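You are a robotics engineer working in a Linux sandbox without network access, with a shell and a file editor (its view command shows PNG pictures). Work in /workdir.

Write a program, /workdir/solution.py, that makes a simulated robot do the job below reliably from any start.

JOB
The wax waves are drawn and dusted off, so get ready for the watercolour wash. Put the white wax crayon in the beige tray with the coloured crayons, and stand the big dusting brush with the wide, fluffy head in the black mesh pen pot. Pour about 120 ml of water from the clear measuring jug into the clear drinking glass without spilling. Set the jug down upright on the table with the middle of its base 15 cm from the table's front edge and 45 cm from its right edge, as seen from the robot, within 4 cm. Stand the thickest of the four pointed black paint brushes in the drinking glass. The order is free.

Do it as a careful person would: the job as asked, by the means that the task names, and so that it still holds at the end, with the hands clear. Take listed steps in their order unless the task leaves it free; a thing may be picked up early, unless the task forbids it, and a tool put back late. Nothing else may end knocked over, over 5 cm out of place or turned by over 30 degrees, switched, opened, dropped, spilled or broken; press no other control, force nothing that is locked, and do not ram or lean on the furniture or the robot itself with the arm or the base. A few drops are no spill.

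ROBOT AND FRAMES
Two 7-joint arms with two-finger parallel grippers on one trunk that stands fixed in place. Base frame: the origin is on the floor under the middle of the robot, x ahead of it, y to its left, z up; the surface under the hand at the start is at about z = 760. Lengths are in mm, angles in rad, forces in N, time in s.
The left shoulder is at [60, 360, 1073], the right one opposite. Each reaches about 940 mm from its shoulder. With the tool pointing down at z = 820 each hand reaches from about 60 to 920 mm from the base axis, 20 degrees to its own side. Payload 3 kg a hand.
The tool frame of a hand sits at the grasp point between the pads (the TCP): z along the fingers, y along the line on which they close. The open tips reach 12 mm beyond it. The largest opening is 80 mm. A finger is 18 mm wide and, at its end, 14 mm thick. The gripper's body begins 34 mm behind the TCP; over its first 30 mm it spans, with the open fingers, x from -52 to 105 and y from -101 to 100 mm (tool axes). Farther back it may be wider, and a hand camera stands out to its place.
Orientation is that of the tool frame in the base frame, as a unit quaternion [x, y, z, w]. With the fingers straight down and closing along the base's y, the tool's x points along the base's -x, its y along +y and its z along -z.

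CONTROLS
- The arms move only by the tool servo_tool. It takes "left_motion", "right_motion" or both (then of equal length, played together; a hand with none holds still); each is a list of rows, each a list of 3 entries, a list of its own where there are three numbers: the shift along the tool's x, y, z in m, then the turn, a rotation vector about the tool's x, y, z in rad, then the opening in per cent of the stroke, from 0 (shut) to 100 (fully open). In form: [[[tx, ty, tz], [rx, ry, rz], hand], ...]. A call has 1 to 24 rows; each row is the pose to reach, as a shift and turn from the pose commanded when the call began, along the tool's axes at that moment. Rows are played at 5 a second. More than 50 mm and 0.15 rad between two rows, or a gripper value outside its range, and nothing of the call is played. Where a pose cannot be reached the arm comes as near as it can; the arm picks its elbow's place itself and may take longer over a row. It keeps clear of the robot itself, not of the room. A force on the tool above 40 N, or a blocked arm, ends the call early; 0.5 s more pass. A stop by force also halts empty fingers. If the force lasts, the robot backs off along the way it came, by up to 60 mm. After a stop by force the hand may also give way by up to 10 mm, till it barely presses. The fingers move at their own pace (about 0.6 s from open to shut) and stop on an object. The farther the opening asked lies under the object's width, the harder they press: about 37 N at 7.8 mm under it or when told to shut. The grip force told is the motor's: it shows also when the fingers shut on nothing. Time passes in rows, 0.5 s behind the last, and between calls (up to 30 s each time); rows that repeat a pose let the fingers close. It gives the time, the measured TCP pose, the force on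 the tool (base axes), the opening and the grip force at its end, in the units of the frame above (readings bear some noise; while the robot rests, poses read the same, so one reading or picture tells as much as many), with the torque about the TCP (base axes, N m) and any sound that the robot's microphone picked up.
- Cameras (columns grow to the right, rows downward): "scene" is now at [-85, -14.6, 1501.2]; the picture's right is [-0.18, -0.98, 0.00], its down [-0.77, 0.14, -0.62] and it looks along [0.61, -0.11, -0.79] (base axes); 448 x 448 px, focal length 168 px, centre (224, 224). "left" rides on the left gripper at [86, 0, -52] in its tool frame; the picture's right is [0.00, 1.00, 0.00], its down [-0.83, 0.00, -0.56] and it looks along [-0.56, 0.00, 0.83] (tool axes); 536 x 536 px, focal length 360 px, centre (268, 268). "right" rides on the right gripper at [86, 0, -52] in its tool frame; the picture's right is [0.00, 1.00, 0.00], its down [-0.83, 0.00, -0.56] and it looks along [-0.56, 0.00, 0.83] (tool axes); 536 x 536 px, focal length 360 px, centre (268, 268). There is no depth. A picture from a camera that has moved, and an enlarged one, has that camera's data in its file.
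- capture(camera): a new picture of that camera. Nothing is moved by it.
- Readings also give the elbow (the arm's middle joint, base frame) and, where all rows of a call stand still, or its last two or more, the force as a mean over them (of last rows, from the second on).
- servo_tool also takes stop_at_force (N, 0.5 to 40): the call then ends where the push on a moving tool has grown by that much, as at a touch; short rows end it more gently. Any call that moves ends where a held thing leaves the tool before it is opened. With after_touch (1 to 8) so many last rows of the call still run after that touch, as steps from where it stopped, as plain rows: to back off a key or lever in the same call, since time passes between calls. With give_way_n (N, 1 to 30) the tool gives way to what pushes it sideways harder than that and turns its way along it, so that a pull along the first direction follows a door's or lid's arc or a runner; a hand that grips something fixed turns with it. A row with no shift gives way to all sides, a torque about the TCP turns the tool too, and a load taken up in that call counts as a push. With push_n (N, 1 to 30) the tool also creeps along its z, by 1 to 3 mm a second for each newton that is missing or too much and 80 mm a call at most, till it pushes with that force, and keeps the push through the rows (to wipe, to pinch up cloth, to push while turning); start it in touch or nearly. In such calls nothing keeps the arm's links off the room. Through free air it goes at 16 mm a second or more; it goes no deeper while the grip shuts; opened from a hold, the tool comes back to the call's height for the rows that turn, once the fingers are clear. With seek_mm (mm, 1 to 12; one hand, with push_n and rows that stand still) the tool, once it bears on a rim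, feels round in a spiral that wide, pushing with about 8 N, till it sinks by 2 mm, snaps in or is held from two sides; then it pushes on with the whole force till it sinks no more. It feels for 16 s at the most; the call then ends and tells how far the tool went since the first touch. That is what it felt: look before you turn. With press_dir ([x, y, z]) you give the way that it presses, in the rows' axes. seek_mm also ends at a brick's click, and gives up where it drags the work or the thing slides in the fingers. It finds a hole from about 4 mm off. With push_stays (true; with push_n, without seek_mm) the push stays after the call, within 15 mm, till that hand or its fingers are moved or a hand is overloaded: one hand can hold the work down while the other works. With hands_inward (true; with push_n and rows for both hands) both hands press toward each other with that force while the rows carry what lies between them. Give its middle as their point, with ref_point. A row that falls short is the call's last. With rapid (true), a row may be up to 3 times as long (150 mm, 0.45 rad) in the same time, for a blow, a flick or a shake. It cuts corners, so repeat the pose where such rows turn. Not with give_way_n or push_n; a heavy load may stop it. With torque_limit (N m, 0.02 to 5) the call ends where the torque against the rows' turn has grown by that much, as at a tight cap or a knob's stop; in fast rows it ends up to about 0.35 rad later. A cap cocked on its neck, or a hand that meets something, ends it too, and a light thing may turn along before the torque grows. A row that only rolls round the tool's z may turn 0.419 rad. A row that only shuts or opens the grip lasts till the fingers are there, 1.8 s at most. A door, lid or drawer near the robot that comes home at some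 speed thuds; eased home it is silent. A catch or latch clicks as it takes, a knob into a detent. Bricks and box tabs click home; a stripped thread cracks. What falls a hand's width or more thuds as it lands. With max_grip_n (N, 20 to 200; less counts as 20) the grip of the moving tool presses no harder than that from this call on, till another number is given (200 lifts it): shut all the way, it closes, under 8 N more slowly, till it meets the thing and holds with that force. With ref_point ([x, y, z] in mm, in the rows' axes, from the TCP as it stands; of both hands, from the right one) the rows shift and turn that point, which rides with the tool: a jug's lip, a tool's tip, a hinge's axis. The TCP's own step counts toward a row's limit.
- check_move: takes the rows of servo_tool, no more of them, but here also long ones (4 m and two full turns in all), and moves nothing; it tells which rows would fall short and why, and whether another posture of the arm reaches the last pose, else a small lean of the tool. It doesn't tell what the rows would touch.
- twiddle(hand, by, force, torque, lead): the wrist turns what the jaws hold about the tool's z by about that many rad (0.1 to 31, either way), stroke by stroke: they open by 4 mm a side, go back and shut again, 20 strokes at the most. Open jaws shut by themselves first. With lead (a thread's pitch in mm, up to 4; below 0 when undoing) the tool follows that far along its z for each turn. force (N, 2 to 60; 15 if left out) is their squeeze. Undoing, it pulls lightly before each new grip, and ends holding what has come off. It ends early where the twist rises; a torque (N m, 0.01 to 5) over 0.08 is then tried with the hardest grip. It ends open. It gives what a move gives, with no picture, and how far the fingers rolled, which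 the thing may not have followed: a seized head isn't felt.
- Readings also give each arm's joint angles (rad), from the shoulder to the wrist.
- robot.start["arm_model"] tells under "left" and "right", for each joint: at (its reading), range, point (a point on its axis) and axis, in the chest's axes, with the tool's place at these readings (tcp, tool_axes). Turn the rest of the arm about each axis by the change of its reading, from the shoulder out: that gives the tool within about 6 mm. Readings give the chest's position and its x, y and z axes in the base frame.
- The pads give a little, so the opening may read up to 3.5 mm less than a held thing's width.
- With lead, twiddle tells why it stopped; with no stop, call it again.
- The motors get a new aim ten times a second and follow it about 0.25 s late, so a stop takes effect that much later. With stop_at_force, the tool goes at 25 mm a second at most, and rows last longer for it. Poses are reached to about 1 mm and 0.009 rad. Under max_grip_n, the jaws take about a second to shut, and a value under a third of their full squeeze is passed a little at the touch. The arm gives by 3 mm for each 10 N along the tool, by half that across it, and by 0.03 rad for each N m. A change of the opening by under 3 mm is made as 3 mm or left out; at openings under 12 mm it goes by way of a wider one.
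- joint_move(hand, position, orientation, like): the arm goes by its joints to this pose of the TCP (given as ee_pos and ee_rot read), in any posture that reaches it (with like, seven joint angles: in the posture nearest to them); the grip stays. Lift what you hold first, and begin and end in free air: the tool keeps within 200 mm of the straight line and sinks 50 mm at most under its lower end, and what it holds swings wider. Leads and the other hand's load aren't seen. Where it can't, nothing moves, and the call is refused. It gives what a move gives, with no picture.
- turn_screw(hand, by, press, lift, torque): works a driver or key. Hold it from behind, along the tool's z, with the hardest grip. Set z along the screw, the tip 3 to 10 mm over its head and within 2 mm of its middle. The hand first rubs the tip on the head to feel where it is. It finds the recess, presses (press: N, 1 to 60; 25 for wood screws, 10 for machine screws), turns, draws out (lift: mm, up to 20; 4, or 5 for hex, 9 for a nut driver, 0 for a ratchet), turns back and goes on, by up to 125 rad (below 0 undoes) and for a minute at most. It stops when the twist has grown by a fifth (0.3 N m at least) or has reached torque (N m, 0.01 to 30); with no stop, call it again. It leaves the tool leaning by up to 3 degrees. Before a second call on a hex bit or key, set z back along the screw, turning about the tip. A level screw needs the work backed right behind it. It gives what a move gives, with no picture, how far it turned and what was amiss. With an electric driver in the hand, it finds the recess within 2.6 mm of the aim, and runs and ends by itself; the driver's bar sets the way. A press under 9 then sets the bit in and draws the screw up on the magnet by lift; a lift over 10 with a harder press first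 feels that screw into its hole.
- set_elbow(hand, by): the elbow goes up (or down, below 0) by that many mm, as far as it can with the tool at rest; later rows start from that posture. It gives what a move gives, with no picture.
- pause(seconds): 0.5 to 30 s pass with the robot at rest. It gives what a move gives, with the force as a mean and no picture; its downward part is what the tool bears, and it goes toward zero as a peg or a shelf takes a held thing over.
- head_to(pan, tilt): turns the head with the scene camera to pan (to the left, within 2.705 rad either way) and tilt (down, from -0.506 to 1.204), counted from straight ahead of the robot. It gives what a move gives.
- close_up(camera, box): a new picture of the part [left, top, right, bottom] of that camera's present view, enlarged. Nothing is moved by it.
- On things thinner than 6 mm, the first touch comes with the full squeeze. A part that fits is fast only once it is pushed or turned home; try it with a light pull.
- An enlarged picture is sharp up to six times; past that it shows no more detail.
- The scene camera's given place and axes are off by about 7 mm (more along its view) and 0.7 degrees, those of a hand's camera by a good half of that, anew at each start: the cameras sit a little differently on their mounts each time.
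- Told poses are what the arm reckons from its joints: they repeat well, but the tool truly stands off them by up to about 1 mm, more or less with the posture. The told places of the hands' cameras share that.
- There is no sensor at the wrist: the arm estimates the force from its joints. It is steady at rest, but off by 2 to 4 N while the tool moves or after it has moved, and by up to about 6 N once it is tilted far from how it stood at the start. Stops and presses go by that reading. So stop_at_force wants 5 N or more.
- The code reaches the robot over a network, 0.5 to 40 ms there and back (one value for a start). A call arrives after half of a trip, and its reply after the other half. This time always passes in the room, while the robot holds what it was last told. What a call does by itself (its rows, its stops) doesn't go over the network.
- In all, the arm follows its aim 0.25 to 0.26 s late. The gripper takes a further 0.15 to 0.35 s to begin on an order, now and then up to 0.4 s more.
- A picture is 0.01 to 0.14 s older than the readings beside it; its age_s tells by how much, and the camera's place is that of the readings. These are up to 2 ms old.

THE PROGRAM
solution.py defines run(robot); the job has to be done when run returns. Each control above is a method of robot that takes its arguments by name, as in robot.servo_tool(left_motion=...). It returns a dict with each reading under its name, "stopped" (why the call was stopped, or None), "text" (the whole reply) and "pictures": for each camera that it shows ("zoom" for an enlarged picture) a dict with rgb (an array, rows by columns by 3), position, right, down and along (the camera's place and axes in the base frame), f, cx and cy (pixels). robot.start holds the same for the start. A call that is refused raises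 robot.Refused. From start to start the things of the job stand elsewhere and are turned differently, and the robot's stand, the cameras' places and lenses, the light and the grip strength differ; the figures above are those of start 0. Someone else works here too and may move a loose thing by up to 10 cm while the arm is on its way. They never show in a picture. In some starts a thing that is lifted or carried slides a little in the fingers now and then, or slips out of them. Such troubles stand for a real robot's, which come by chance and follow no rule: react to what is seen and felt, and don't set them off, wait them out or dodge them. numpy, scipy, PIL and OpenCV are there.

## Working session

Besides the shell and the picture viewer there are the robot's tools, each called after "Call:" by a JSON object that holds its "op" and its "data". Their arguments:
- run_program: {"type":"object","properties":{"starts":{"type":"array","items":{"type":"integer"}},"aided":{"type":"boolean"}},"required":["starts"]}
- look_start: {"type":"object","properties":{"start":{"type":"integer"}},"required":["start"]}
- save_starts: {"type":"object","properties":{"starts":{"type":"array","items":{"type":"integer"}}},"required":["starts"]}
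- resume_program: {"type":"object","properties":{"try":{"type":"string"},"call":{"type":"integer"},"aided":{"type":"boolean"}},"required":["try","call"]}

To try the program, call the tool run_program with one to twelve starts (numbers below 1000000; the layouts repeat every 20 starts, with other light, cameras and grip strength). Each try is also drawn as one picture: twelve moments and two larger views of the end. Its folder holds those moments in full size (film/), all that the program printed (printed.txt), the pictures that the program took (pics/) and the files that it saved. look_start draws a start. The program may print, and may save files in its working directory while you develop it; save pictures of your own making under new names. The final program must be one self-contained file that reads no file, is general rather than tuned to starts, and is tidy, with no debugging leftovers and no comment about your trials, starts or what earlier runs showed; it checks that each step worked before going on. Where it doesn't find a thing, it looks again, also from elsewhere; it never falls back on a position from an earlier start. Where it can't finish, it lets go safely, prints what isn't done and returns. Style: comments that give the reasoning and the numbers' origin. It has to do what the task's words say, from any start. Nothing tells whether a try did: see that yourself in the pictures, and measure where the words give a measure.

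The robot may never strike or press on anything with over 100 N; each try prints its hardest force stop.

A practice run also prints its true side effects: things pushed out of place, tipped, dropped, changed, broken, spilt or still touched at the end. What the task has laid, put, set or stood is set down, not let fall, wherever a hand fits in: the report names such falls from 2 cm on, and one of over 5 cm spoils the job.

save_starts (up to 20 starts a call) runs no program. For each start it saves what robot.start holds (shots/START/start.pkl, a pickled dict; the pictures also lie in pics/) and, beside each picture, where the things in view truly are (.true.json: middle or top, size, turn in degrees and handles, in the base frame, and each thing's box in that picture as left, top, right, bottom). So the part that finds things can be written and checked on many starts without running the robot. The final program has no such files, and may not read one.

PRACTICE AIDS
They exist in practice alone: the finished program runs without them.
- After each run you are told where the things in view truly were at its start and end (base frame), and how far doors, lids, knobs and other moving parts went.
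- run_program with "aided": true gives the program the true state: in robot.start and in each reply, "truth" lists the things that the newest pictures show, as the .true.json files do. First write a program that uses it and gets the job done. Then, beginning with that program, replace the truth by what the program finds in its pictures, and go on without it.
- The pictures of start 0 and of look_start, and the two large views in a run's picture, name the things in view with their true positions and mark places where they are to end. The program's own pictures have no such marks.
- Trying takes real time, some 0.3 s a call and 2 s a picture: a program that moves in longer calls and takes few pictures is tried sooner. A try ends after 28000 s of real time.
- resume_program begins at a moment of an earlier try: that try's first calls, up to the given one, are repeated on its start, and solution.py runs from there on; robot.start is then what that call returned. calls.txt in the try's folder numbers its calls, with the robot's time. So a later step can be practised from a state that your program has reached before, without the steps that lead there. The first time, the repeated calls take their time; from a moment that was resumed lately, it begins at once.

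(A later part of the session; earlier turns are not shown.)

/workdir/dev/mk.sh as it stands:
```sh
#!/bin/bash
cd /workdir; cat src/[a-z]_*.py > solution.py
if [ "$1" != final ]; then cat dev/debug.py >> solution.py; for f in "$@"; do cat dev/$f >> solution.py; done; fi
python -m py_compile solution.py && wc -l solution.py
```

Call:
{"op": "run_program", "data": {"starts": [1,7,11,5,16,12], "aided": true}}

```text
start 1: the program ran to its end; ended at 490 s after 235 calls; force stops 0; side effects: none; picture: runs/042_start1/film.png
truly, at the start (base frame, mm): white wax crayon middle [736.0, 105.0, 768.0], turned 93.0 degrees; crayon tray top [394.0, 397.0, 762.0], turned -124.0 degrees; soft dusting brush middle [313.0, -13.0, 770.0], turned 112.0 degrees; pen pot top [540.0, 340.0, 764.0], turned -90.0 degrees; measuring jug middle [383.0, -194.0, 832.0], turned 5.0 degrees; brush glass middle [388.0, 224.0, 806.0], turned 85.0 degrees; front of the craft table top [405.0, 50.0, 760.0], turned -90.0 degrees; thick paint brush middle [535.0, 38.0, 766.0], turned -74.0 degrees; pen pot middle [540.0, 340.0, 809.0], turned -90.0 degrees; crayon tray middle [394.0, 397.0, 769.0], turned -124.0 degrees; green wax crayon middle [404.0, 412.0, 766.0], turned -34.0 degrees; blue wax crayon middle [410.0, 421.0, 766.0], turned -33.0 degrees; red wax crayon middle [417.0, 431.0, 766.0], turned -34.0 degrees; orange wax crayon middle [423.0, 441.0, 766.0], turned -33.0 degrees; yellow wax crayon middle [430.0, 450.0, 766.0], turned -34.0 degrees; fine paint brush middle [672.0, 274.0, 763.0], turned 4.0 degrees
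truly, at the end (base frame, mm): white wax crayon middle [379.0, 369.0, 766.0], turned 108.0 degrees; crayon tray top [394.0, 397.0, 762.0], turned -124.0 degrees; soft dusting brush middle [557.0, 351.0, 849.0], turned 31.0 degrees; pen pot top [540.0, 340.0, 764.0], turned -90.0 degrees; measuring jug middle [436.0, -254.0, 832.0], turned -28.0 degrees; brush glass middle [388.0, 224.0, 806.0], turned 85.0 degrees; front of the craft table top [405.0, 50.0, 760.0], turned -90.0 degrees; thick paint brush middle [351.0, 219.0, 862.0], turned 1.0 degrees; brush glass top [388.0, 224.0, 772.0], turned 85.0 degrees; yellow wax crayon middle [430.0, 450.0, 766.0], turned -34.0 degrees; orange wax crayon middle [423.0, 441.0, 766.0], turned -33.0 degrees; red wax crayon middle [417.0, 431.0, 766.0], turned -34.0 degrees; blue wax crayon middle [410.0, 421.0, 766.0], turned -33.0 degrees; green wax crayon middle [404.0, 412.0, 766.0], turned -34.0 degrees; crayon tray middle [394.0, 397.0, 769.0], turned -124.0 degrees; pen pot middle [540.0, 340.0, 809.0], turned -90.0 degrees
truly, parts that move: mixing flap turns from 0 (shut) to 180 (open) degrees: 180 at the start, 180 to 180 on the way, 180 at the end; heat tool switch slides from 0 (shut) to 12 (open) mm: 0 at the start, 0 to 0 on the way, 0 at the end
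Trouble: INJECT after release.
Trouble: INJECT after release.
The glass holds about 117 ml.
Trouble: INJECT after release.
The jug stands 152 mm from the front edge and 448 mm from the right one.
Trouble: INJECT after release.
undone []

start 7: the program ran to its end; ended at 494 s after 251 calls; force stops 0; side effects: none; picture: runs/042_start7/film.png
truly, at the start (base frame, mm): white wax crayon middle [736.0, 155.0, 768.0], turned 93.0 degrees; crayon tray top [468.0, 276.0, 762.0], turned -99.0 degrees; soft dusting brush middle [297.0, 120.0, 770.0], turned -84.0 degrees; pen pot top [529.0, 434.0, 764.0], turned 86.0 degrees; measuring jug middle [384.0, -183.0, 832.0], turned 170.0 degrees; brush glass middle [443.0, 85.0, 806.0], turned -166.0 degrees; front of the craft table top [405.0, 100.0, 760.0], turned -90.0 degrees; thick paint brush middle [569.0, 70.0, 766.0], turned -105.0 degrees; pen pot middle [529.0, 434.0, 809.0], turned 86.0 degrees; yellow wax crayon middle [478.0, 339.0, 766.0], turned -9.0 degrees; orange wax crayon middle [476.0, 328.0, 766.0], turned -8.0 degrees; red wax crayon middle [474.0, 316.0, 766.0], turned -9.0 degrees; blue wax crayon middle [473.0, 305.0, 766.0], turned -8.0 degrees; fine paint brush middle [672.0, 323.0, 763.0], turned 4.0 degrees; green wax crayon middle [471.0, 294.0, 766.0], turned -9.0 degrees; medium paint brush middle [701.0, 334.0, 765.0], turned 0.0 degrees
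truly, at the end (base frame, mm): white wax crayon middle [464.0, 246.0, 766.0], turned 133.0 degrees; crayon tray top [468.0, 276.0, 762.0], turned -99.0 degrees; soft dusting brush middle [509.0, 436.0, 849.0], turned 175.0 degrees; pen pot top [529.0, 434.0, 764.0], turned 86.0 degrees; measuring jug middle [421.0, -214.0, 832.0], turned -95.0 degrees; brush glass middle [443.0, 85.0, 806.0], turned -166.0 degrees; front of the craft table top [405.0, 100.0, 760.0], turned -90.0 degrees; thick paint brush middle [407.0, 77.0, 861.0], turned 13.0 degrees; brush glass top [443.0, 85.0, 772.0], turned -166.0 degrees; pen pot middle [529.0, 434.0, 809.0], turned 86.0 degrees; yellow wax crayon middle [478.0, 339.0, 766.0], turned -9.0 degrees
truly, parts that move: mixing flap turns from 0 (shut) to 180 (open) degrees: 180 at the start, 180 to 180 on the way, 180 at the end; heat tool switch slides from 0 (shut) to 12 (open) mm: 0 at the start, 0 to 0 on the way, 0 at the end; pan clip slides from 0 (shut) to 1 (open) mm: -0.1 at the start, -0.1 to -0.1 on the way, -0.1 at the end
Trouble: INJECT after release.
Trouble: INJECT after release.
The glass holds about 125 ml.
Trouble: INJECT after release.
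The jug stands 152 mm from the front edge and 448 mm from the right one.
Trouble: INJECT after release.
undone []

start 11: the program ran to its end; ended at 553 s after 247 calls; force stops 0; side effects: none; picture: runs/042_start11/film.png
truly, at the start (base frame, mm): white wax crayon middle [836.0, 55.0, 768.0], turned 93.0 degrees; crayon tray top [439.0, 293.0, 762.0], turned -91.0 degrees; soft dusting brush middle [394.0, -22.0, 770.0], turned 87.0 degrees; measuring jug middle [564.0, -221.0, 832.0], turned 94.0 degrees; brush glass middle [483.0, -29.0, 806.0], turned -173.0 degrees; front of the craft table top [505.0, 0.0, 760.0], turned -90.0 degrees; thick paint brush middle [670.0, 99.0, 766.0], turned -90.0 degrees; pen pot middle [642.0, 315.0, 809.0], turned 92.0 degrees; mixing flap middle [718.0, -171.0, 771.0], turned to 180.0 degrees (shut 0.0, open 180.0); crayon tray middle [439.0, 293.0, 769.0], turned -91.0 degrees; green wax crayon middle [439.0, 311.0, 766.0], turned -1.0 degrees; blue wax crayon middle [440.0, 322.0, 766.0], turned 0.0 degrees; red wax crayon middle [440.0, 334.0, 766.0], turned -1.0 degrees; orange wax crayon middle [440.0, 345.0, 766.0], turned 0.0 degrees; yellow wax crayon middle [440.0, 357.0, 766.0], turned -1.0 degrees; brown paint pan middle [755.0, -227.0, 766.0], turned -101.0 degrees
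truly, at the end (base frame, mm): white wax crayon middle [836.0, 55.0, 768.0], turned 93.0 degrees; crayon tray top [439.0, 293.0, 762.0], turned -91.0 degrees; soft dusting brush middle [624.0, 325.0, 849.0], turned 150.0 degrees; pen pot top [642.0, 315.0, 764.0], turned 91.0 degrees; measuring jug middle [564.0, -221.0, 832.0], turned 94.0 degrees; brush glass middle [483.0, -29.0, 806.0], turned -173.0 degrees; thick paint brush middle [446.0, -33.0, 862.0], turned 10.0 degrees; brush glass top [483.0, -29.0, 772.0], turned -173.0 degrees; yellow wax crayon middle [440.0, 357.0, 766.0], turned -1.0 degrees; orange wax crayon middle [440.0, 345.0, 766.0], turned 0.0 degrees; red wax crayon middle [440.0, 334.0, 766.0], turned -1.0 degrees
truly, parts that move: mixing flap turns from 0 (shut) to 180 (open) degrees: 180 at the start, 180 to 180 on the way, 180 at the end; pan clip slides from 0 (shut) to 1 (open) mm: -0.1 at the start, -0.1 to -0.1 on the way, -0.1 at the end
Trouble: the dusting brush slipped out of the fingers.
Trouble: the thick paint brush slipped out of the fingers.
Trouble: the thick paint brush slipped out of the fingers.
undone []

start 5: the program ran to its end; ended at 953 s after 438 calls; force stops 0; side effects: none; picture: runs/042_start5/film.png
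truly, at the start (base frame, mm): white wax crayon middle [786.0, 5.0, 768.0], turned 93.0 degrees; crayon tray top [447.0, 237.0, 762.0], turned 66.0 degrees; soft dusting brush middle [362.0, 15.0, 770.0], turned 104.0 degrees; pen pot top [590.0, 240.0, 764.0], turned -90.0 degrees; measuring jug middle [413.0, -336.0, 832.0], turned -39.0 degrees; brush glass middle [481.0, -13.0, 806.0], turned 151.0 degrees; front of the craft table top [455.0, -50.0, 760.0], turned -90.0 degrees; thick paint brush middle [603.0, -34.0, 766.0], turned 75.0 degrees; pen pot middle [590.0, 240.0, 809.0], turned -90.0 degrees; green wax crayon middle [440.0, 220.0, 766.0], turned 156.0 degrees; blue wax crayon middle [435.0, 210.0, 766.0], turned 158.0 degrees; crayon tray middle [447.0, 237.0, 769.0], turned 66.0 degrees; red wax crayon middle [431.0, 199.0, 766.0], turned 156.0 degrees; orange wax crayon middle [426.0, 189.0, 766.0], turned 158.0 degrees; yellow wax crayon middle [421.0, 178.0, 766.0], turned 156.0 degrees; mixing flap middle [668.0, -221.0, 771.0], turned to 180.0 degrees (shut 0.0, open 180.0)
truly, at the end (base frame, mm): white wax crayon middle [786.0, 5.0, 768.0], turned 93.0 degrees; crayon tray top [443.0, 243.0, 762.0], turned 67.0 degrees; soft dusting brush middle [573.0, 251.0, 850.0], turned 160.0 degrees; pen pot top [591.0, 240.0, 764.0], turned -90.0 degrees; measuring jug middle [413.0, -336.0, 832.0], turned -39.0 degrees; brush glass middle [481.0, -13.0, 806.0], turned 151.0 degrees; front of the craft table top [455.0, -50.0, 760.0], turned -90.0 degrees; thick paint brush middle [227.0, -30.0, 52.0], turned -142.0 degrees
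truly, parts that move: mixing flap turns from 0 (shut) to 180 (open) degrees: 180 at the start, 180 to 180 on the way, 180 at the end; watercolour tin lid turns from 0 (shut) to 180 (open) degrees: 180 at the start, 180 to 180 on the way, 180 at the end; heat tool switch slides from 0 (shut) to 12 (open) mm: 0 at the start, 0 to 0 on the way, 0 at the end
Trouble: the dusting brush slipped out of the fingers.
Trouble: the dusting brush is nowhere to be seen.
Trouble: the thick paint brush slipped out of the fingers.
Trouble: the thick paint brush is nowhere to be seen.
Trouble: the fingers did not get the dusting brush.
Trouble: the thick paint brush is nowhere to be seen.
undone ['stand the thick paint brush in the glass']

start 16: the program ran to its end; ended at 686 s after 322 calls; force stops 0; side effects: none; picture: runs/042_start16/film.png
truly, at the start (base frame, mm): white wax crayon middle [786.0, 5.0, 768.0], turned 93.0 degrees; crayon tray top [381.0, 258.0, 762.0], turned -1.0 degrees; soft dusting brush middle [380.0, 30.0, 770.0], turned -90.0 degrees; pen pot top [586.0, 251.0, 764.0], turned -172.0 degrees; measuring jug middle [534.0, -350.0, 832.0], turned 167.0 degrees; brush glass middle [456.0, -73.0, 806.0], turned -170.0 degrees; front of the craft table top [455.0, -50.0, 760.0], turned -90.0 degrees; thick paint brush middle [592.0, -91.0, 766.0], turned 115.0 degrees; brush glass top [456.0, -73.0, 772.0], turned -170.0 degrees; pen pot middle [586.0, 251.0, 809.0], turned -172.0 degrees; mixing flap middle [668.0, -221.0, 771.0], turned to 180.0 degrees (shut 0.0, open 180.0)
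truly, at the end (base frame, mm): crayon tray top [370.0, 270.0, 762.0], turned 1.0 degrees; soft dusting brush middle [567.0, 254.0, 850.0], turned 166.0 degrees; pen pot top [586.0, 251.0, 764.0], turned -172.0 degrees; measuring jug middle [534.0, -350.0, 832.0], turned 167.0 degrees; brush glass middle [456.0, -73.0, 806.0], turned -170.0 degrees; front of the craft table top [455.0, -50.0, 760.0], turned -90.0 degrees; thick paint brush middle [420.0, -78.0, 862.0], turned 11.0 degrees; brush glass top [456.0, -73.0, 772.0], turned -170.0 degrees
truly, parts that move: mixing flap turns from 0 (shut) to 180 (open) degrees: 180 at the start, 180 to 180 on the way, 180 at the end; watercolour tin lid turns from 0 (shut) to 180 (open) degrees: 180 at the start, 180 to 180 on the way, 180 at the end; pan clip slides from 0 (shut) to 1 (open) mm: -0.1 at the start, -0.1 to -0.1 on the way, -0.1 at the end
Trouble: the dusting brush slipped out of the fingers.
Trouble: the dusting brush slipped out of the fingers.
Trouble: the dusting brush slipped out of the fingers.
Trouble: the dusting brush slipped out of the fingers.
Trouble: the thick paint brush slipped out of the fingers.
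undone []

start 12: the program ran to its end; ended at 884 s after 392 calls; force stops 0; side effects: dusting brush on the floor; picture: runs/042_start12/film.png
truly, at the start (base frame, mm): white wax crayon middle [786.0, 205.0, 768.0], turned 93.0 degrees; crayon tray top [471.0, 340.0, 762.0], turned 99.0 degrees; soft dusting brush middle [349.0, 228.0, 770.0], turned 82.0 degrees; pen pot top [590.0, 440.0, 764.0], turned -90.0 degrees; measuring jug middle [478.0, -57.0, 832.0], turned 64.0 degrees; brush glass middle [449.0, 116.0, 806.0], turned -101.0 degrees; front of the craft table top [455.0, 150.0, 760.0], turned -90.0 degrees; thick paint brush middle [628.0, 209.0, 766.0], turned -85.0 degrees; brush glass top [449.0, 116.0, 772.0], turned -101.0 degrees; mixing flap middle [668.0, -21.0, 771.0], turned to 180.0 degrees (shut 0.0, open 180.0); pen pot middle [590.0, 440.0, 809.0], turned -90.0 degrees; dark indigo paint pan middle [708.0, -61.0, 766.0], turned -101.0 degrees; pink paint pan middle [711.0, -45.0, 766.0], turned -101.0 degrees; brown paint pan middle [705.0, -77.0, 766.0], turned -101.0 degrees; orange pan of yellow paint middle [715.0, -22.0, 766.0], turned -101.0 degrees; dark violet paint pan middle [719.0, -4.0, 766.0], turned -101.0 degrees
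truly, at the end (base frame, mm): white wax crayon middle [786.0, 205.0, 768.0], turned 93.0 degrees; crayon tray top [471.0, 340.0, 762.0], turned 99.0 degrees; pen pot top [592.0, 439.0, 764.0], turned -90.0 degrees; measuring jug middle [478.0, -57.0, 832.0], turned 64.0 degrees; brush glass middle [449.0, 116.0, 806.0], turned -101.0 degrees; pen pot middle [592.0, 439.0, 809.0], turned -90.0 degrees
truly, parts that move: mixing flap turns from 0 (shut) to 180 (open) degrees: 180 at the start, 180 to 180 on the way, 180 at the end; watercolour tin lid turns from 0 (shut) to 180 (open) degrees: 180 at the start, 180 to 180 on the way, 180 at the end; pan clip slides from 0 (shut) to 1 (open) mm: -0.1 at the start, -0.1 to -0.1 on the way, -0.1 at the end; heat tool switch slides from 0 (shut) to 12 (open) mm: 0 at the start, 0 to 0 on the way, 0 at the end
Trouble: the dusting brush slipped out of the fingers.
Trouble: the dusting brush is nowhere to be seen.
Trouble: the thick paint brush slipped out of the fingers.
Trouble: the thick paint brush has been moved.
Trouble: the thick paint brush slipped out of the fingers.
Trouble: the dusting brush is nowhere to be seen.
undone ['stand the dusting brush in the pen pot']
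```

```bash
cd /workdir; grep -E "took|TROUBLE|INJECT|perch|standing|spot dust|felt|hold" runs/042_start16/log.txt | cut -c1-150 | head -60; echo; grep -E "took|TROUBLE|INJECT|perch|standing|spot dust|table dust|felt|hold" runs/042_start5/log.txt | cut -c1-150 | head -70;  echo; grep -E "took|TROUBLE|INJECT|perch|felt|hold" runs/042_start1[12]/log.txt | cut -c18-170
```

```text
[339|71] spot dusting brush [8] True (379.3,30.3,770.0 y-90 t3) same 0.79 other 0.43
[375|89] TROUBLE the dusting brush slipped out of the fingers
[394|98] spot dusting brush [10] True (367.9,28.9,770.0 y-74 t3) same 0.91 other 0.63
[426|113] perch dusting brush [11, 12] 0.85 (367.1,28.5,766.0 y-73 t8)
[458|127] spot dusting brush [14] False (367.1,28.5,766.0 y-73 t8) same 0.75 other 0.46
[477|137] spot dusting brush [15] True (367.9,28.7,766.0 y-74 t8) same 0.91 other 0.65
[500|148] spot dusting brush [17] True (368.4,26.7,766.0 y-74 t8) same 0.76 other 0.56
[523|164] took dusting brush left (379.0,-9.4,773.2 y106 t0) at [38.  0.  2.] width 14.2 23.0
[529|168] TROUBLE the dusting brush slipped out of the fingers
[544|177] spot dusting brush [19] True (366.1,28.4,770.0 y-76 t3) same 0.86 other 0.64
[573|192] perch dusting brush [20, 21] 0.87 (366.1,29.2,767.4 y-76 t6)
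[603|206] spot dusting brush [23] True (366.1,27.4,767.4 y-75 t6) same 0.76 other 0.47
[631|221] took dusting brush left (375.9,-9.1,773.3 y105 t0) at [38. -0.  2.] width 14.2 23.4
[675|237] hold dusting brush 25 True 0.87 [ 0.  3. -0.] [ 1.4 -0.2 -0.9] (552.4,261.1,985.0 y165 t65)
[687|242] INJECT cup dusting brush (595.1,248.0,985.2 y165 t68)
[701|249] TROUBLE the dusting brush slipped out of the fingers
[733|266] standing [26] False 0.38 (595.1,248.2,770.0 y165 t3)
[745|271] standing [27] False 0.38 (595.1,248.2,770.0 y165 t3)
[762|281] standing [28] False 0.38 (595.1,248.2,770.0 y165 t3)
[772|285] spot dusting brush [29] True (703.2,349.6,770.0 y143 t3) same 0.16 other 0.97
[798|297] perch dusting brush [30, 31] 0.93 (703.0,349.8,770.4 y142 t2)
[835|313] spot dusting brush [33] True (703.0,350.1,770.4 y142 t2) same 0.84 other 0.57
[859|328] took dusting brush left (671.9,374.7,775.9 y-55 t25) at [40.  0.  4.] width 14.4 23.4
[913|352] hold dusting brush 35 True 0.89 [ 0.  -0.8 -0.1] [5.7 0.1 2.2] (550.7,249.2,980.1 y-180 t69)
[932|362] TROUBLE the dusting brush slipped out of the fingers
[947|372] standing [36] False 0.38 (554.9,247.8,770.0 y179 t3)
[957|378] standing [37] False 0.38 (554.9,247.8,770.0 y179 t3)
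[972|386] standing [38] False 0.38 (554.9,247.8,770.0 y179 t3)
[981|390] spot dusting brush [39] True (476.5,268.9,770.0 y-150 t3) same 0.17 other 0.94
[1009|407] perch dusting brush [40, 41] 0.93 (480.1,269.0,779.9 y-148 t10)
[1044|428] spot dusting brush [43] True (479.4,268.3,779.9 y-148 t10) same 0.76 other 0.6
[1070|443] took dusting brush left (438.8,243.1,790.5 y32 t15) at [49.  0.  2.] width 14.2 23.2
[1108|459] hold dusting brush 45 True 0.88 [-0.   1.2  0.1] [4.2 0.3 4.1] (550.2,257.6,978.8 y164 t67)
[1148|479] standing [47] True 0.65 (561.4,253.4,846.7 y166 t61)
[1213|516] took thick paint brush left (600.6,-109.4,775.1 y115 t15) at [-22.   0.   9.] width 10.1 22.4
[1251|531] hold thick paint brush 51 True 0.94 [ 0.  -1.3 -0.1] [ 4.3 -0.1  2.9] (412.6,-77.1,986.0 y-0 t69)
[1261|536] INJECT cup thick paint brush (458.6,-76.3,992.3 y0 t68)
[1272|544] TROUBLE the thick paint brush slipped out of the fingers
[1298|560] standing [52] False 0.6 (459.0,-76.0,766.0 y1 t0)
[1317|570] standing [53] False 0.64 (459.0,-76.0,766.0 y1 t0)
[1328|576] standing [54] False 0.69 (459.0,-76.0,766.0 y1 t0)
[1382|603] perch thick paint brush [56, 57] 0.89 (554.0,-144.0,764.5 y21 t0)
[1454|642] took thick paint brush left (547.4,-144.8,773.2 y5 t0) at [-5. -0.  9.] width 10.6 23.6
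[1481|654] hold thick paint brush 61 True 0.95 [0.  1.3 0. ] [ 3.5  0.1 -1.3] (417.5,-86.2,988.6 y15 t67)
[1518|671] standing [63] True 0.99 (422.2,-82.7,860.6 y12 t53)

[197|26] table dusting brush True (362.4,14.1,770.0 y106 t3) [0.65 0.61 0.59]
[351|72] spot dusting brush [8] True (360.7,16.9,770.0 y104 t3) same 0.83 other 0.49
[381|86] took dusting brush left (351.5,55.5,775.9 y-93 t25) at [40. -0.  4.] width 14.1 30.1
[445|110] hold dusting brush 10 True 0.87 [-0.  -0.5  0. ] [4.  0.4 1. ] (554.7,247.0,981.7 y165 t68)
[456|114] INJECT cup dusting brush (579.7,243.0,984.6 y165 t68)
[471|122] TROUBLE the dusting brush slipped out of the fingers
[490|133] standing [11] False 0.38 (579.5,242.9,770.0 y165 t3)
[502|139] standing [12] False 0.38 (579.5,242.9,770.0 y165 t3)
[518|147] standing [13] False 0.38 (579.5,242.9,770.0 y165 t3)
[528|151] spot dusting brush [14] False (579.5,242.9,770.0 y165 t3) same 0.21 other 0.64
[546|161] spot dusting brush [15] False (579.5,242.9,770.0 y165 t3) same 0.20 other 0.64
[548|161] spot dusting brush [14, 15] False (579.5,242.9,770.0 y165 t3) same 0.20 other 0.62
[562|169] spot dusting brush [16] False (579.5,242.9,770.0 y165 t3) same 0.18 other 0.62
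[565|169] spot dusting brush [14, 15, 16] False (579.5,242.9,770.0 y165 t3) same 0.18 other 0.6
[717|239] spot dusting brush [24] False (916.8,-68.1,770.0 y-82 t3) same 0.45 other 0.64
[735|249] spot dusting brush [25] False (916.8,-68.1,770.0 y-82 t3) same 0.41 other 0.58
[737|249] spot dusting brush [24, 25] False (916.8,-68.1,770.0 y-82 t3) same 0.42 other 0.57
[751|255] spot dusting brush [26] False (916.8,-68.1,770.0 y-82 t3) same 0.53 other 0.62
[755|255] spot dusting brush [24, 25, 26] False (916.8,-68.1,770.0 y-82 t3) same 0.44 other 0.59
[755|255] table dusting brush False (579.5,242.9,770.0 y165 t3) [0.59 0.57 0.56]
[755|255] TROUBLE the dusting brush is nowhere to be seen
[827|291] took thick paint brush left (597.2,-59.0,775.9 y92 t25) at [-25.   0.  10.] width 9.5 30.8
[862|306] hold thick paint brush 30 True 0.96 [ 0.1  0.7 -0.2] [ 5.5 -0.4  2. ] (439.0,-14.1,986.6 y1 t67)
[870|310] INJECT cup thick paint brush (466.1,-11.1,992.0 y-0 t68)
[883|318] TROUBLE the thick paint brush slipped out of the fingers
[902|328] standing [31] False 0.67 (466.0,-11.3,766.0 y-0 t0)
[913|334] standing [32] False 0.62 (466.0,-11.3,766.0 y-0 t0)
[925|340] standing [33] False 0.58 (466.0,-11.3,766.0 y-0 t0)
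[1161|446] TROUBLE the thick paint brush is nowhere to be seen
[1191|462] standing [47] False 0.38 (579.5,242.9,770.0 y165 t3)
[1202|468] standing [48] False 0.38 (579.5,242.9,770.0 y165 t3)
[1220|476] standing [49] False 0.38 (579.5,242.9,770.0 y165 t3)
[1230|480] spot dusting brush [50] False (579.5,242.9,770.0 y165 t3) same 0.21 other 0.7
[1249|490] spot dusting brush [51] False (579.5,242.9,770.0 y165 t3) same 0.20 other 0.68
[1251|490] spot dusting brush [50, 51] False (579.5,242.9,770.0 y165 t3) same 0.20 other 0.58
[1268|498] spot dusting brush [52] False (579.5,242.9,770.0 y165 t3) same 0.20 other 0.56
[1271|498] spot dusting brush [50, 51, 52] False (579.5,242.9,770.0 y165 t3) same 0.21 other 0.58
[1411|559] spot dusting brush [60] True (495.9,251.6,770.0 y169 t3) same 0.77 other 0.62
[1411|559] table dusting brush True (495.9,251.6,770.0 y169 t3) [0.79 0.76 0.62]
[1445|575] perch dusting brush [61, 62] 0.64 (495.9,251.6,770.0 y169 t3)
[1479|591] spot dusting brush [64] False (495.9,251.6,770.0 y169 t3) same 0.70 other 0.6
[1498|601] spot dusting brush [65] False (495.9,251.6,770.0 y169 t3) same 0.76 other 0.63
[1517|609] spot dusting brush [66] False (495.9,251.6,770.0 y169 t3) same 0.51 other 0.6
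[1520|609] spot dusting brush [65, 66] False (495.9,251.6,770.0 y169 t3) same 0.66 other 0.61
[1545|622] spot dusting brush [67] True (498.3,272.2,770.0 y-176 t3) same 0.52 other 0.78
[1584|641] spot dusting brush [69] False (498.3,272.2,770.0 y-176 t3) same 0.46 other 0.61
[1620|659] TROUBLE the fingers did not get the dusting brush
[1644|669] standing [71] False 0.38 (498.3,272.2,770.0 y-176 t3)
[1657|675] standing [72] False 0.38 (498.3,272.2,770.0 y-176 t3)
[1675|684] standing [73] False 0.38 (498.3,272.2,770.0 y-176 t3)
[1687|688] spot dusting brush [74] True (494.6,292.7,770.0 y-162 t3) same 0.57 other 0.89
[1722|705] perch dusting brush [75, 76] 0.8 (495.7,285.5,775.8 y-167 t2)
[1755|720] spot dusting brush [78] True (499.0,290.2,775.8 y-164 t2) same 0.85 other 0.56
[1803|742] spot dusting brush [80] False (499.0,290.2,775.8 y-164 t2) same 0.72 other 0.57
[1824|752] spot dusting brush [81] True (494.1,290.7,775.8 y-163 t2) same 0.83 other 0.61
[1854|764] spot dusting brush [83] False (494.1,290.7,775.8 y-163 t2) same 0.72 other 0.57
[1889|779] took dusting brush left (447.2,276.6,779.7 y17 t25) at [49. -0.  2.] width 13.3 29.7
[1934|794] hold dusting brush 85 True 0.86 [ 0.1  7.4 -0.1] [ 3.   1.1 -2.4] (564.5,246.9,987.4 y165 t61)
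[1946|798] hold dusting brush 86 True 0.88 [ 0.1  7.5 -0.1] [ 2.4  1.7 -2.4] (556.1,249.2,984.8 y166 t68)
[1978|811] felt left 4.8 (558.4,250.1,904.9 y-16 t48) [-0.3, -0.3, -1.1]
[1993|817] standing [88] True 0.6 (567.6,249.5,848.5 y160 t61)
[2016|829] standing [89] False 0.55 (466.0,-11.3,766.0 y-0 t0)
[2032|835] standing [90] False 0.57 (466.0,-11.3,766.0 y-0 t0)
[2046|842] standing [91] False 0.59 (466.0,-11.3,766.0 y-0 t0)
[2276|942] TROUBLE the thick paint brush is nowhere to be seen

log.txt:[367|85] took dusting brush left (395.4,28.2,775.9 y-92 t25) at [50.  0.  3.] width 13.3 41.1
log.txt:[440|109] hold dusting brush 10 True 0.84 [-0.  0. -0.] [ 1.8 -0.3  2.9] (604.9,326.6,980.3 y165 t68)
log.txt:[453|114] INJECT cup dusting brush (664.5,309.1,985.3 y164 t68)
log.txt:[474|123] TROUBLE the dusting brush slipped out of the fingers
log.txt:[594|185] perch dusting brush [17, 18] 0.86 (928.3,216.8,769.7 y155 t5)
log.txt:[666|208] took dusting brush left (885.4,236.7,775.5 y155 t15) at [49.  0.  2.] width 13.7 41.2
log.txt:[707|221] hold dusting brush 21 True 0.81 [-0. -0. -0.] [2.5 0.3 1.6] (606.8,336.6,985.1 y150 t68)
log.txt:[834|282] TROUBLE the thick paint brush slipped out of the fingers
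log.txt:[876|307] perch thick paint brush [28, 29] 0.91 (669.7,99.5,764.7 y-90 t0)
log.txt:[937|345] took thick paint brush left (667.7,123.9,775.9 y-89 t25) at [-25.   0.  11.] width 9.6 41.1
log.txt:[998|374] hold thick paint brush 33 True 0.85 [-0.1 -0.8  0.1] [ 2.5 -0.1  1.4] (441.5,-18.3,988.6 y-15 t69)
log.txt:[1009|379] INJECT cup thick paint brush (498.3,-34.9,991.6 y-15 t68)
log.txt:[1020|387] TROUBLE the thick paint brush slipped out of the fingers
log.txt:[1158|466] perch thick paint brush [40, 41] 0.88 (638.7,-79.5,763.1 y-16 t1)
log.txt:[1237|508] took thick paint brush left (633.1,-77.5,773.2 y1 t0) at [-5.  0. 10.] width 10.3 41.1
log.txt:[1265|519] hold thick paint brush 45 True 0.90 [-0.  -0.3 -0.3] [ 4.1  0.  -1.4] (442.8,-39.4,988.5 y16 t68)
log.txt:[335|88] took dusting brush left (354.6,267.8,775.9 y-97 t25) at [40. -0.  4.] width 14.3 24.4
log.txt:[397|111] hold dusting brush 10 True 0.77 [ 0.1  0.1 -0.1] [ 9.2 -0.   4.2] (557.2,440.6,975.7 y-180 t68)
log.txt:[408|116] INJECT cup dusting brush (597.2,440.1,984.3 y180 t68)
log.txt:[422|124] TROUBLE the dusting brush slipped out of the fingers
log.txt:[676|255] TROUBLE the dusting brush is nowhere to be seen
log.txt:[734|287] took thick paint brush left (625.6,232.3,775.9 y-85 t25) at [-25.   0.  10.] width 9.8 23.8
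log.txt:[815|317] hold thick paint brush 30 True 0.88 [-0.  -1.2  0. ] [ 4.   0.2 -0.3] (412.0,126.3,989.0 y-14 t69)
log.txt:[822|322] INJECT cup thick paint brush (451.3,116.4,991.4 y-16 t68)
log.txt:[834|330] TROUBLE the thick paint brush slipped out of the fingers
log.txt:[944|395] perch thick paint brush [37, 38] 0.6 (518.4,115.9,766.0 y-12 t0)
log.txt:[1082|469] felt left 5.9 (553.8,83.0,781.7 y-177 t25) [2.6, -0.3, -0.4]
log.txt:[1089|472] TROUBLE the thick paint brush has been moved
log.txt:[1202|532] perch thick paint brush [51, 52] 0.64 (526.9,103.6,766.0 y-17 t0)
log.txt:[1359|609] took thick paint brush left (596.3,83.7,775.9 y163 t25) at [70. -0. 10.] width 7.3 24.0
log.txt:[1379|618] TROUBLE the thick paint brush slipped out of the fingers
log.txt:[1473|669] perch thick paint brush [64, 65] 0.88 (550.2,126.1,763.6 y-32 t1)
log.txt:[1530|700] took thick paint brush left (543.2,129.2,773.2 y-31 t0) at [-5.  0. 10.] width 10.5 23.7
log.txt:[1567|715] hold thick paint brush 69 True 0.93 [-0.  -1.3 -0. ] [ 4.1  0.5 -4.8] (419.1,96.9,988.7 y30 t69)
log.txt:[1859|875] TROUBLE the dusting brush is nowhere to be seen
```

```bash
cd /workdir/dev; ./mk.sh final; cp ../solution.py final_candidate.py; diff v039.py ../solution.py; python -m pyflakes ../solution.py 2>/dev/null; python -c "import ast;ast.parse(open('/workdir/solution.py').read())"; grep -n -E "open\(|pickle|DEV|INJECT" ../solution.py; sed -n 1,40p ../solution.py
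```

```text
2033 solution.py
781a782,785
> class Knock(Trouble):
>     """The hand ran into something, which is not to happen over and over."""
> 
> 
917a922,935
>     def check_load(self):
>         """The fingers shut further once their load slips; a slide along a taper changes their opening less."""
>         if self.load is None or self.opening() > max(0.5 * self.width - 1, self.width - 10):
>             return
>         self.readings.update(self.robot.servo_tool(**self.rows([self.pose()] * 3)))  # lets them come to rest
>         thing = self.load
>         thing.pose, thing.fallen = thing.resting_under(self.pose() @ self.held), True
>         if self.opening() > 2.5:  # they have caught it again by a thinner part, such as the jug's rim
>             self.width = self.opening()
>             raise Trouble(f"the {thing.name} slid down in the fingers")
>         self.load = None
>         self.set_opening(self.width + 12)  # shut, they might still drag it along by a thin wall
>         raise Trouble(f"the {thing.name} slipped out of the fingers")
> 
923,926c941
<             if self.load is not None and self.opening() < 0.5 * self.width - 1:
<                 thing, self.load = self.load, None
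<                 thing.pose, thing.fallen = thing.resting_under(self.pose() @ self.held), True
<                 raise Trouble(f"the {thing.name} slipped out of the fingers")
---
>             self.check_load()
930c945,946
<                 raise Trouble(f"the {self.name} arm was stopped: {self.readings['stopped']}")
---
>                 kind = Knock if "force" in self.readings["stopped"] else Trouble
>                 raise kind(f"the {self.name} arm was stopped: {self.readings['stopped']}")
1502a1519,1522
>     def let_out(self):
>         """Whether an earlier try has carried the thing, and set it down or dropped it."""
>         return self.taken_at is not None and not self.in_hand()
> 
1524a1545,1550
>     def go_on(self):
>         """Run the job from where it stands. A load that barely hangs in the fingers is set down and taken anew."""
>         if self.thing.fallen and self.in_hand():
>             self.let_go(self.in_hand())
>         self.run()
> 
1625c1651
<         if self.thing.fallen and self.in_tray():
---
>         if self.let_out() and self.in_tray():
1627c1653
<             if self.in_tray() and self.pick_up(self.deliveries) is None:  # it lies where no finger fits
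---
>             if self.in_tray() and not (self.thing.fallen and self.pick_up(self.deliveries)):  # if a finger fits
1666c1692,1694
<         """Whether the brush leans in the cup, foot on its floor and shaft on its rim."""
---
>         """Whether every view shows the brush leaning in the cup, foot on its floor and shaft on its rim."""
>         if not views:
>             return False
1673,1674c1701,1702
<         pose, match = best_fit(parts, views, poses, 6, (1.5, 3, 3), (0, 2 * DEG, 2 * DEG))
<         if match < self.least_standing:
---
>         pose = best_fit(parts, views, poses, 6, (1.5, 3, 3), (0, 2 * DEG, 2 * DEG))[0]
>         if min(score(parts, [view], pose[None])[0] for view in views) < self.least_standing:
1680,1686c1708,1720
<         """Look down at the cup for the brush, from three sides if need be."""
<         bench, target = self.bench, place(self.home.pose) + 100 * Z
<         bench.park(bench.right)
<         behind = azimuth(target - place(self.thing.pose))  # from the side that it leans to, it would show end-on
<         return any(bench.aim(bench.left, target, (380, 450), (60, 75, 45), lambda bearing: -3 * np.cos(bearing - side))
<                    and self.seen_standing([bench.left.look(target, 180)])
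<                    for side in behind + np.array([0, 100, -100]) * DEG)
---
>         """Look down at the cup for the brush, from three sides if need be.
> 
>         In a single view, crayons or brushes behind the cup may pass for it, so two more views have to agree.
>         """
>         bench, target, last_seen = self.bench, place(self.home.pose) + 100 * Z, self.thing.pose
>         behind = azimuth(target - place(last_seen))  # from the side that it leans to, it would show end-on
>         for side in behind + np.array([0, 100, -100]) * DEG:
>             bench.park(bench.right)
>             if (bench.aim(bench.left, target, (380, 450), (60, 75, 45), lambda bearing: -3 * np.cos(bearing - side))
>                     and self.seen_standing([bench.left.look(target, 180)]) and self.seen_standing(self.side_views())):
>                 return True
>         self.thing.pose = last_seen
>         return False
1690,1691c1724
<         views = self.side_views()
<         hand, index = self.approach(self.deliveries) if views and self.seen_standing(views) else (None, None)
---
>         hand, index = self.approach(self.deliveries)
1697,1699c1730,1734
<         fell_in = self.thing.fallen and self.thing.distance(place(self.home.pose)) < 60 and self.stands()
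<         if fell_in and not self.take_from_cup():  # it is to be set down there, not dropped
<             return
---
>         if self.let_out() and self.thing.distance(place(self.home.pose)) < 160:  # its foot could reach the cup
>             if not self.stands():
>                 self.thing.fallen = True
>             elif not (self.thing.fallen and self.take_from_cup()):  # it is to be set down there, not dropped
>                 return
1959a1995
>     knocks = 0
1966c2002,2003
<             if isinstance(trouble, Lost):
---
>             knocks += isinstance(trouble, Knock)
>             if isinstance(trouble, Lost) or knocks == 2:
1975c2012
<     done = attempt(robot, job.run, 5)
---
>     done = attempt(robot, job.go_on, 5)
"""Get a craft table ready for a watercolour wash with a two-armed robot.

The white crayon goes into its tray, the dusting brush into the pen pot, 120 ml of
water from the jug into the glass, the jug to its place, the thick brush into the glass.

Every thing is found by fitting a small model of its outline and colours to the
pictures. It is looked at again just before the hand gets there, and once more
afterwards. While one hand holds something, the camera of the other watches it.

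Units are mm, rad and N. A pose is a 4 x 4 matrix, in the base frame unless said
otherwise. The sizes of the things were measured in enlarged pictures. A match runs
from 0 to about 1. Grasps, ways and camera places are ranked by costs: about 1 for a
slight drawback, 5 for a grave one, and infinite for what will not do.
"""
import copy
import functools
import itertools
from dataclasses import dataclass, field, replace

import cv2
import numpy as np
from scipy.optimize import least_squares
from scipy.spatial import cKDTree
from scipy.spatial.transform import Rotation

TABLE = 760.0  # height of the table top
DEG = np.pi / 180
X, Y, Z = np.eye(3)


# ------------------------------------------------------------------ geometry

def unit(v):
    return v / np.maximum(np.linalg.norm(v, axis=-1, keepdims=True), 1e-9)


def heading(angle):
    """The level unit vector(s) at this azimuth."""
    return np.stack([np.cos(angle), np.sin(angle), np.zeros_like(angle, float)], -1)
```

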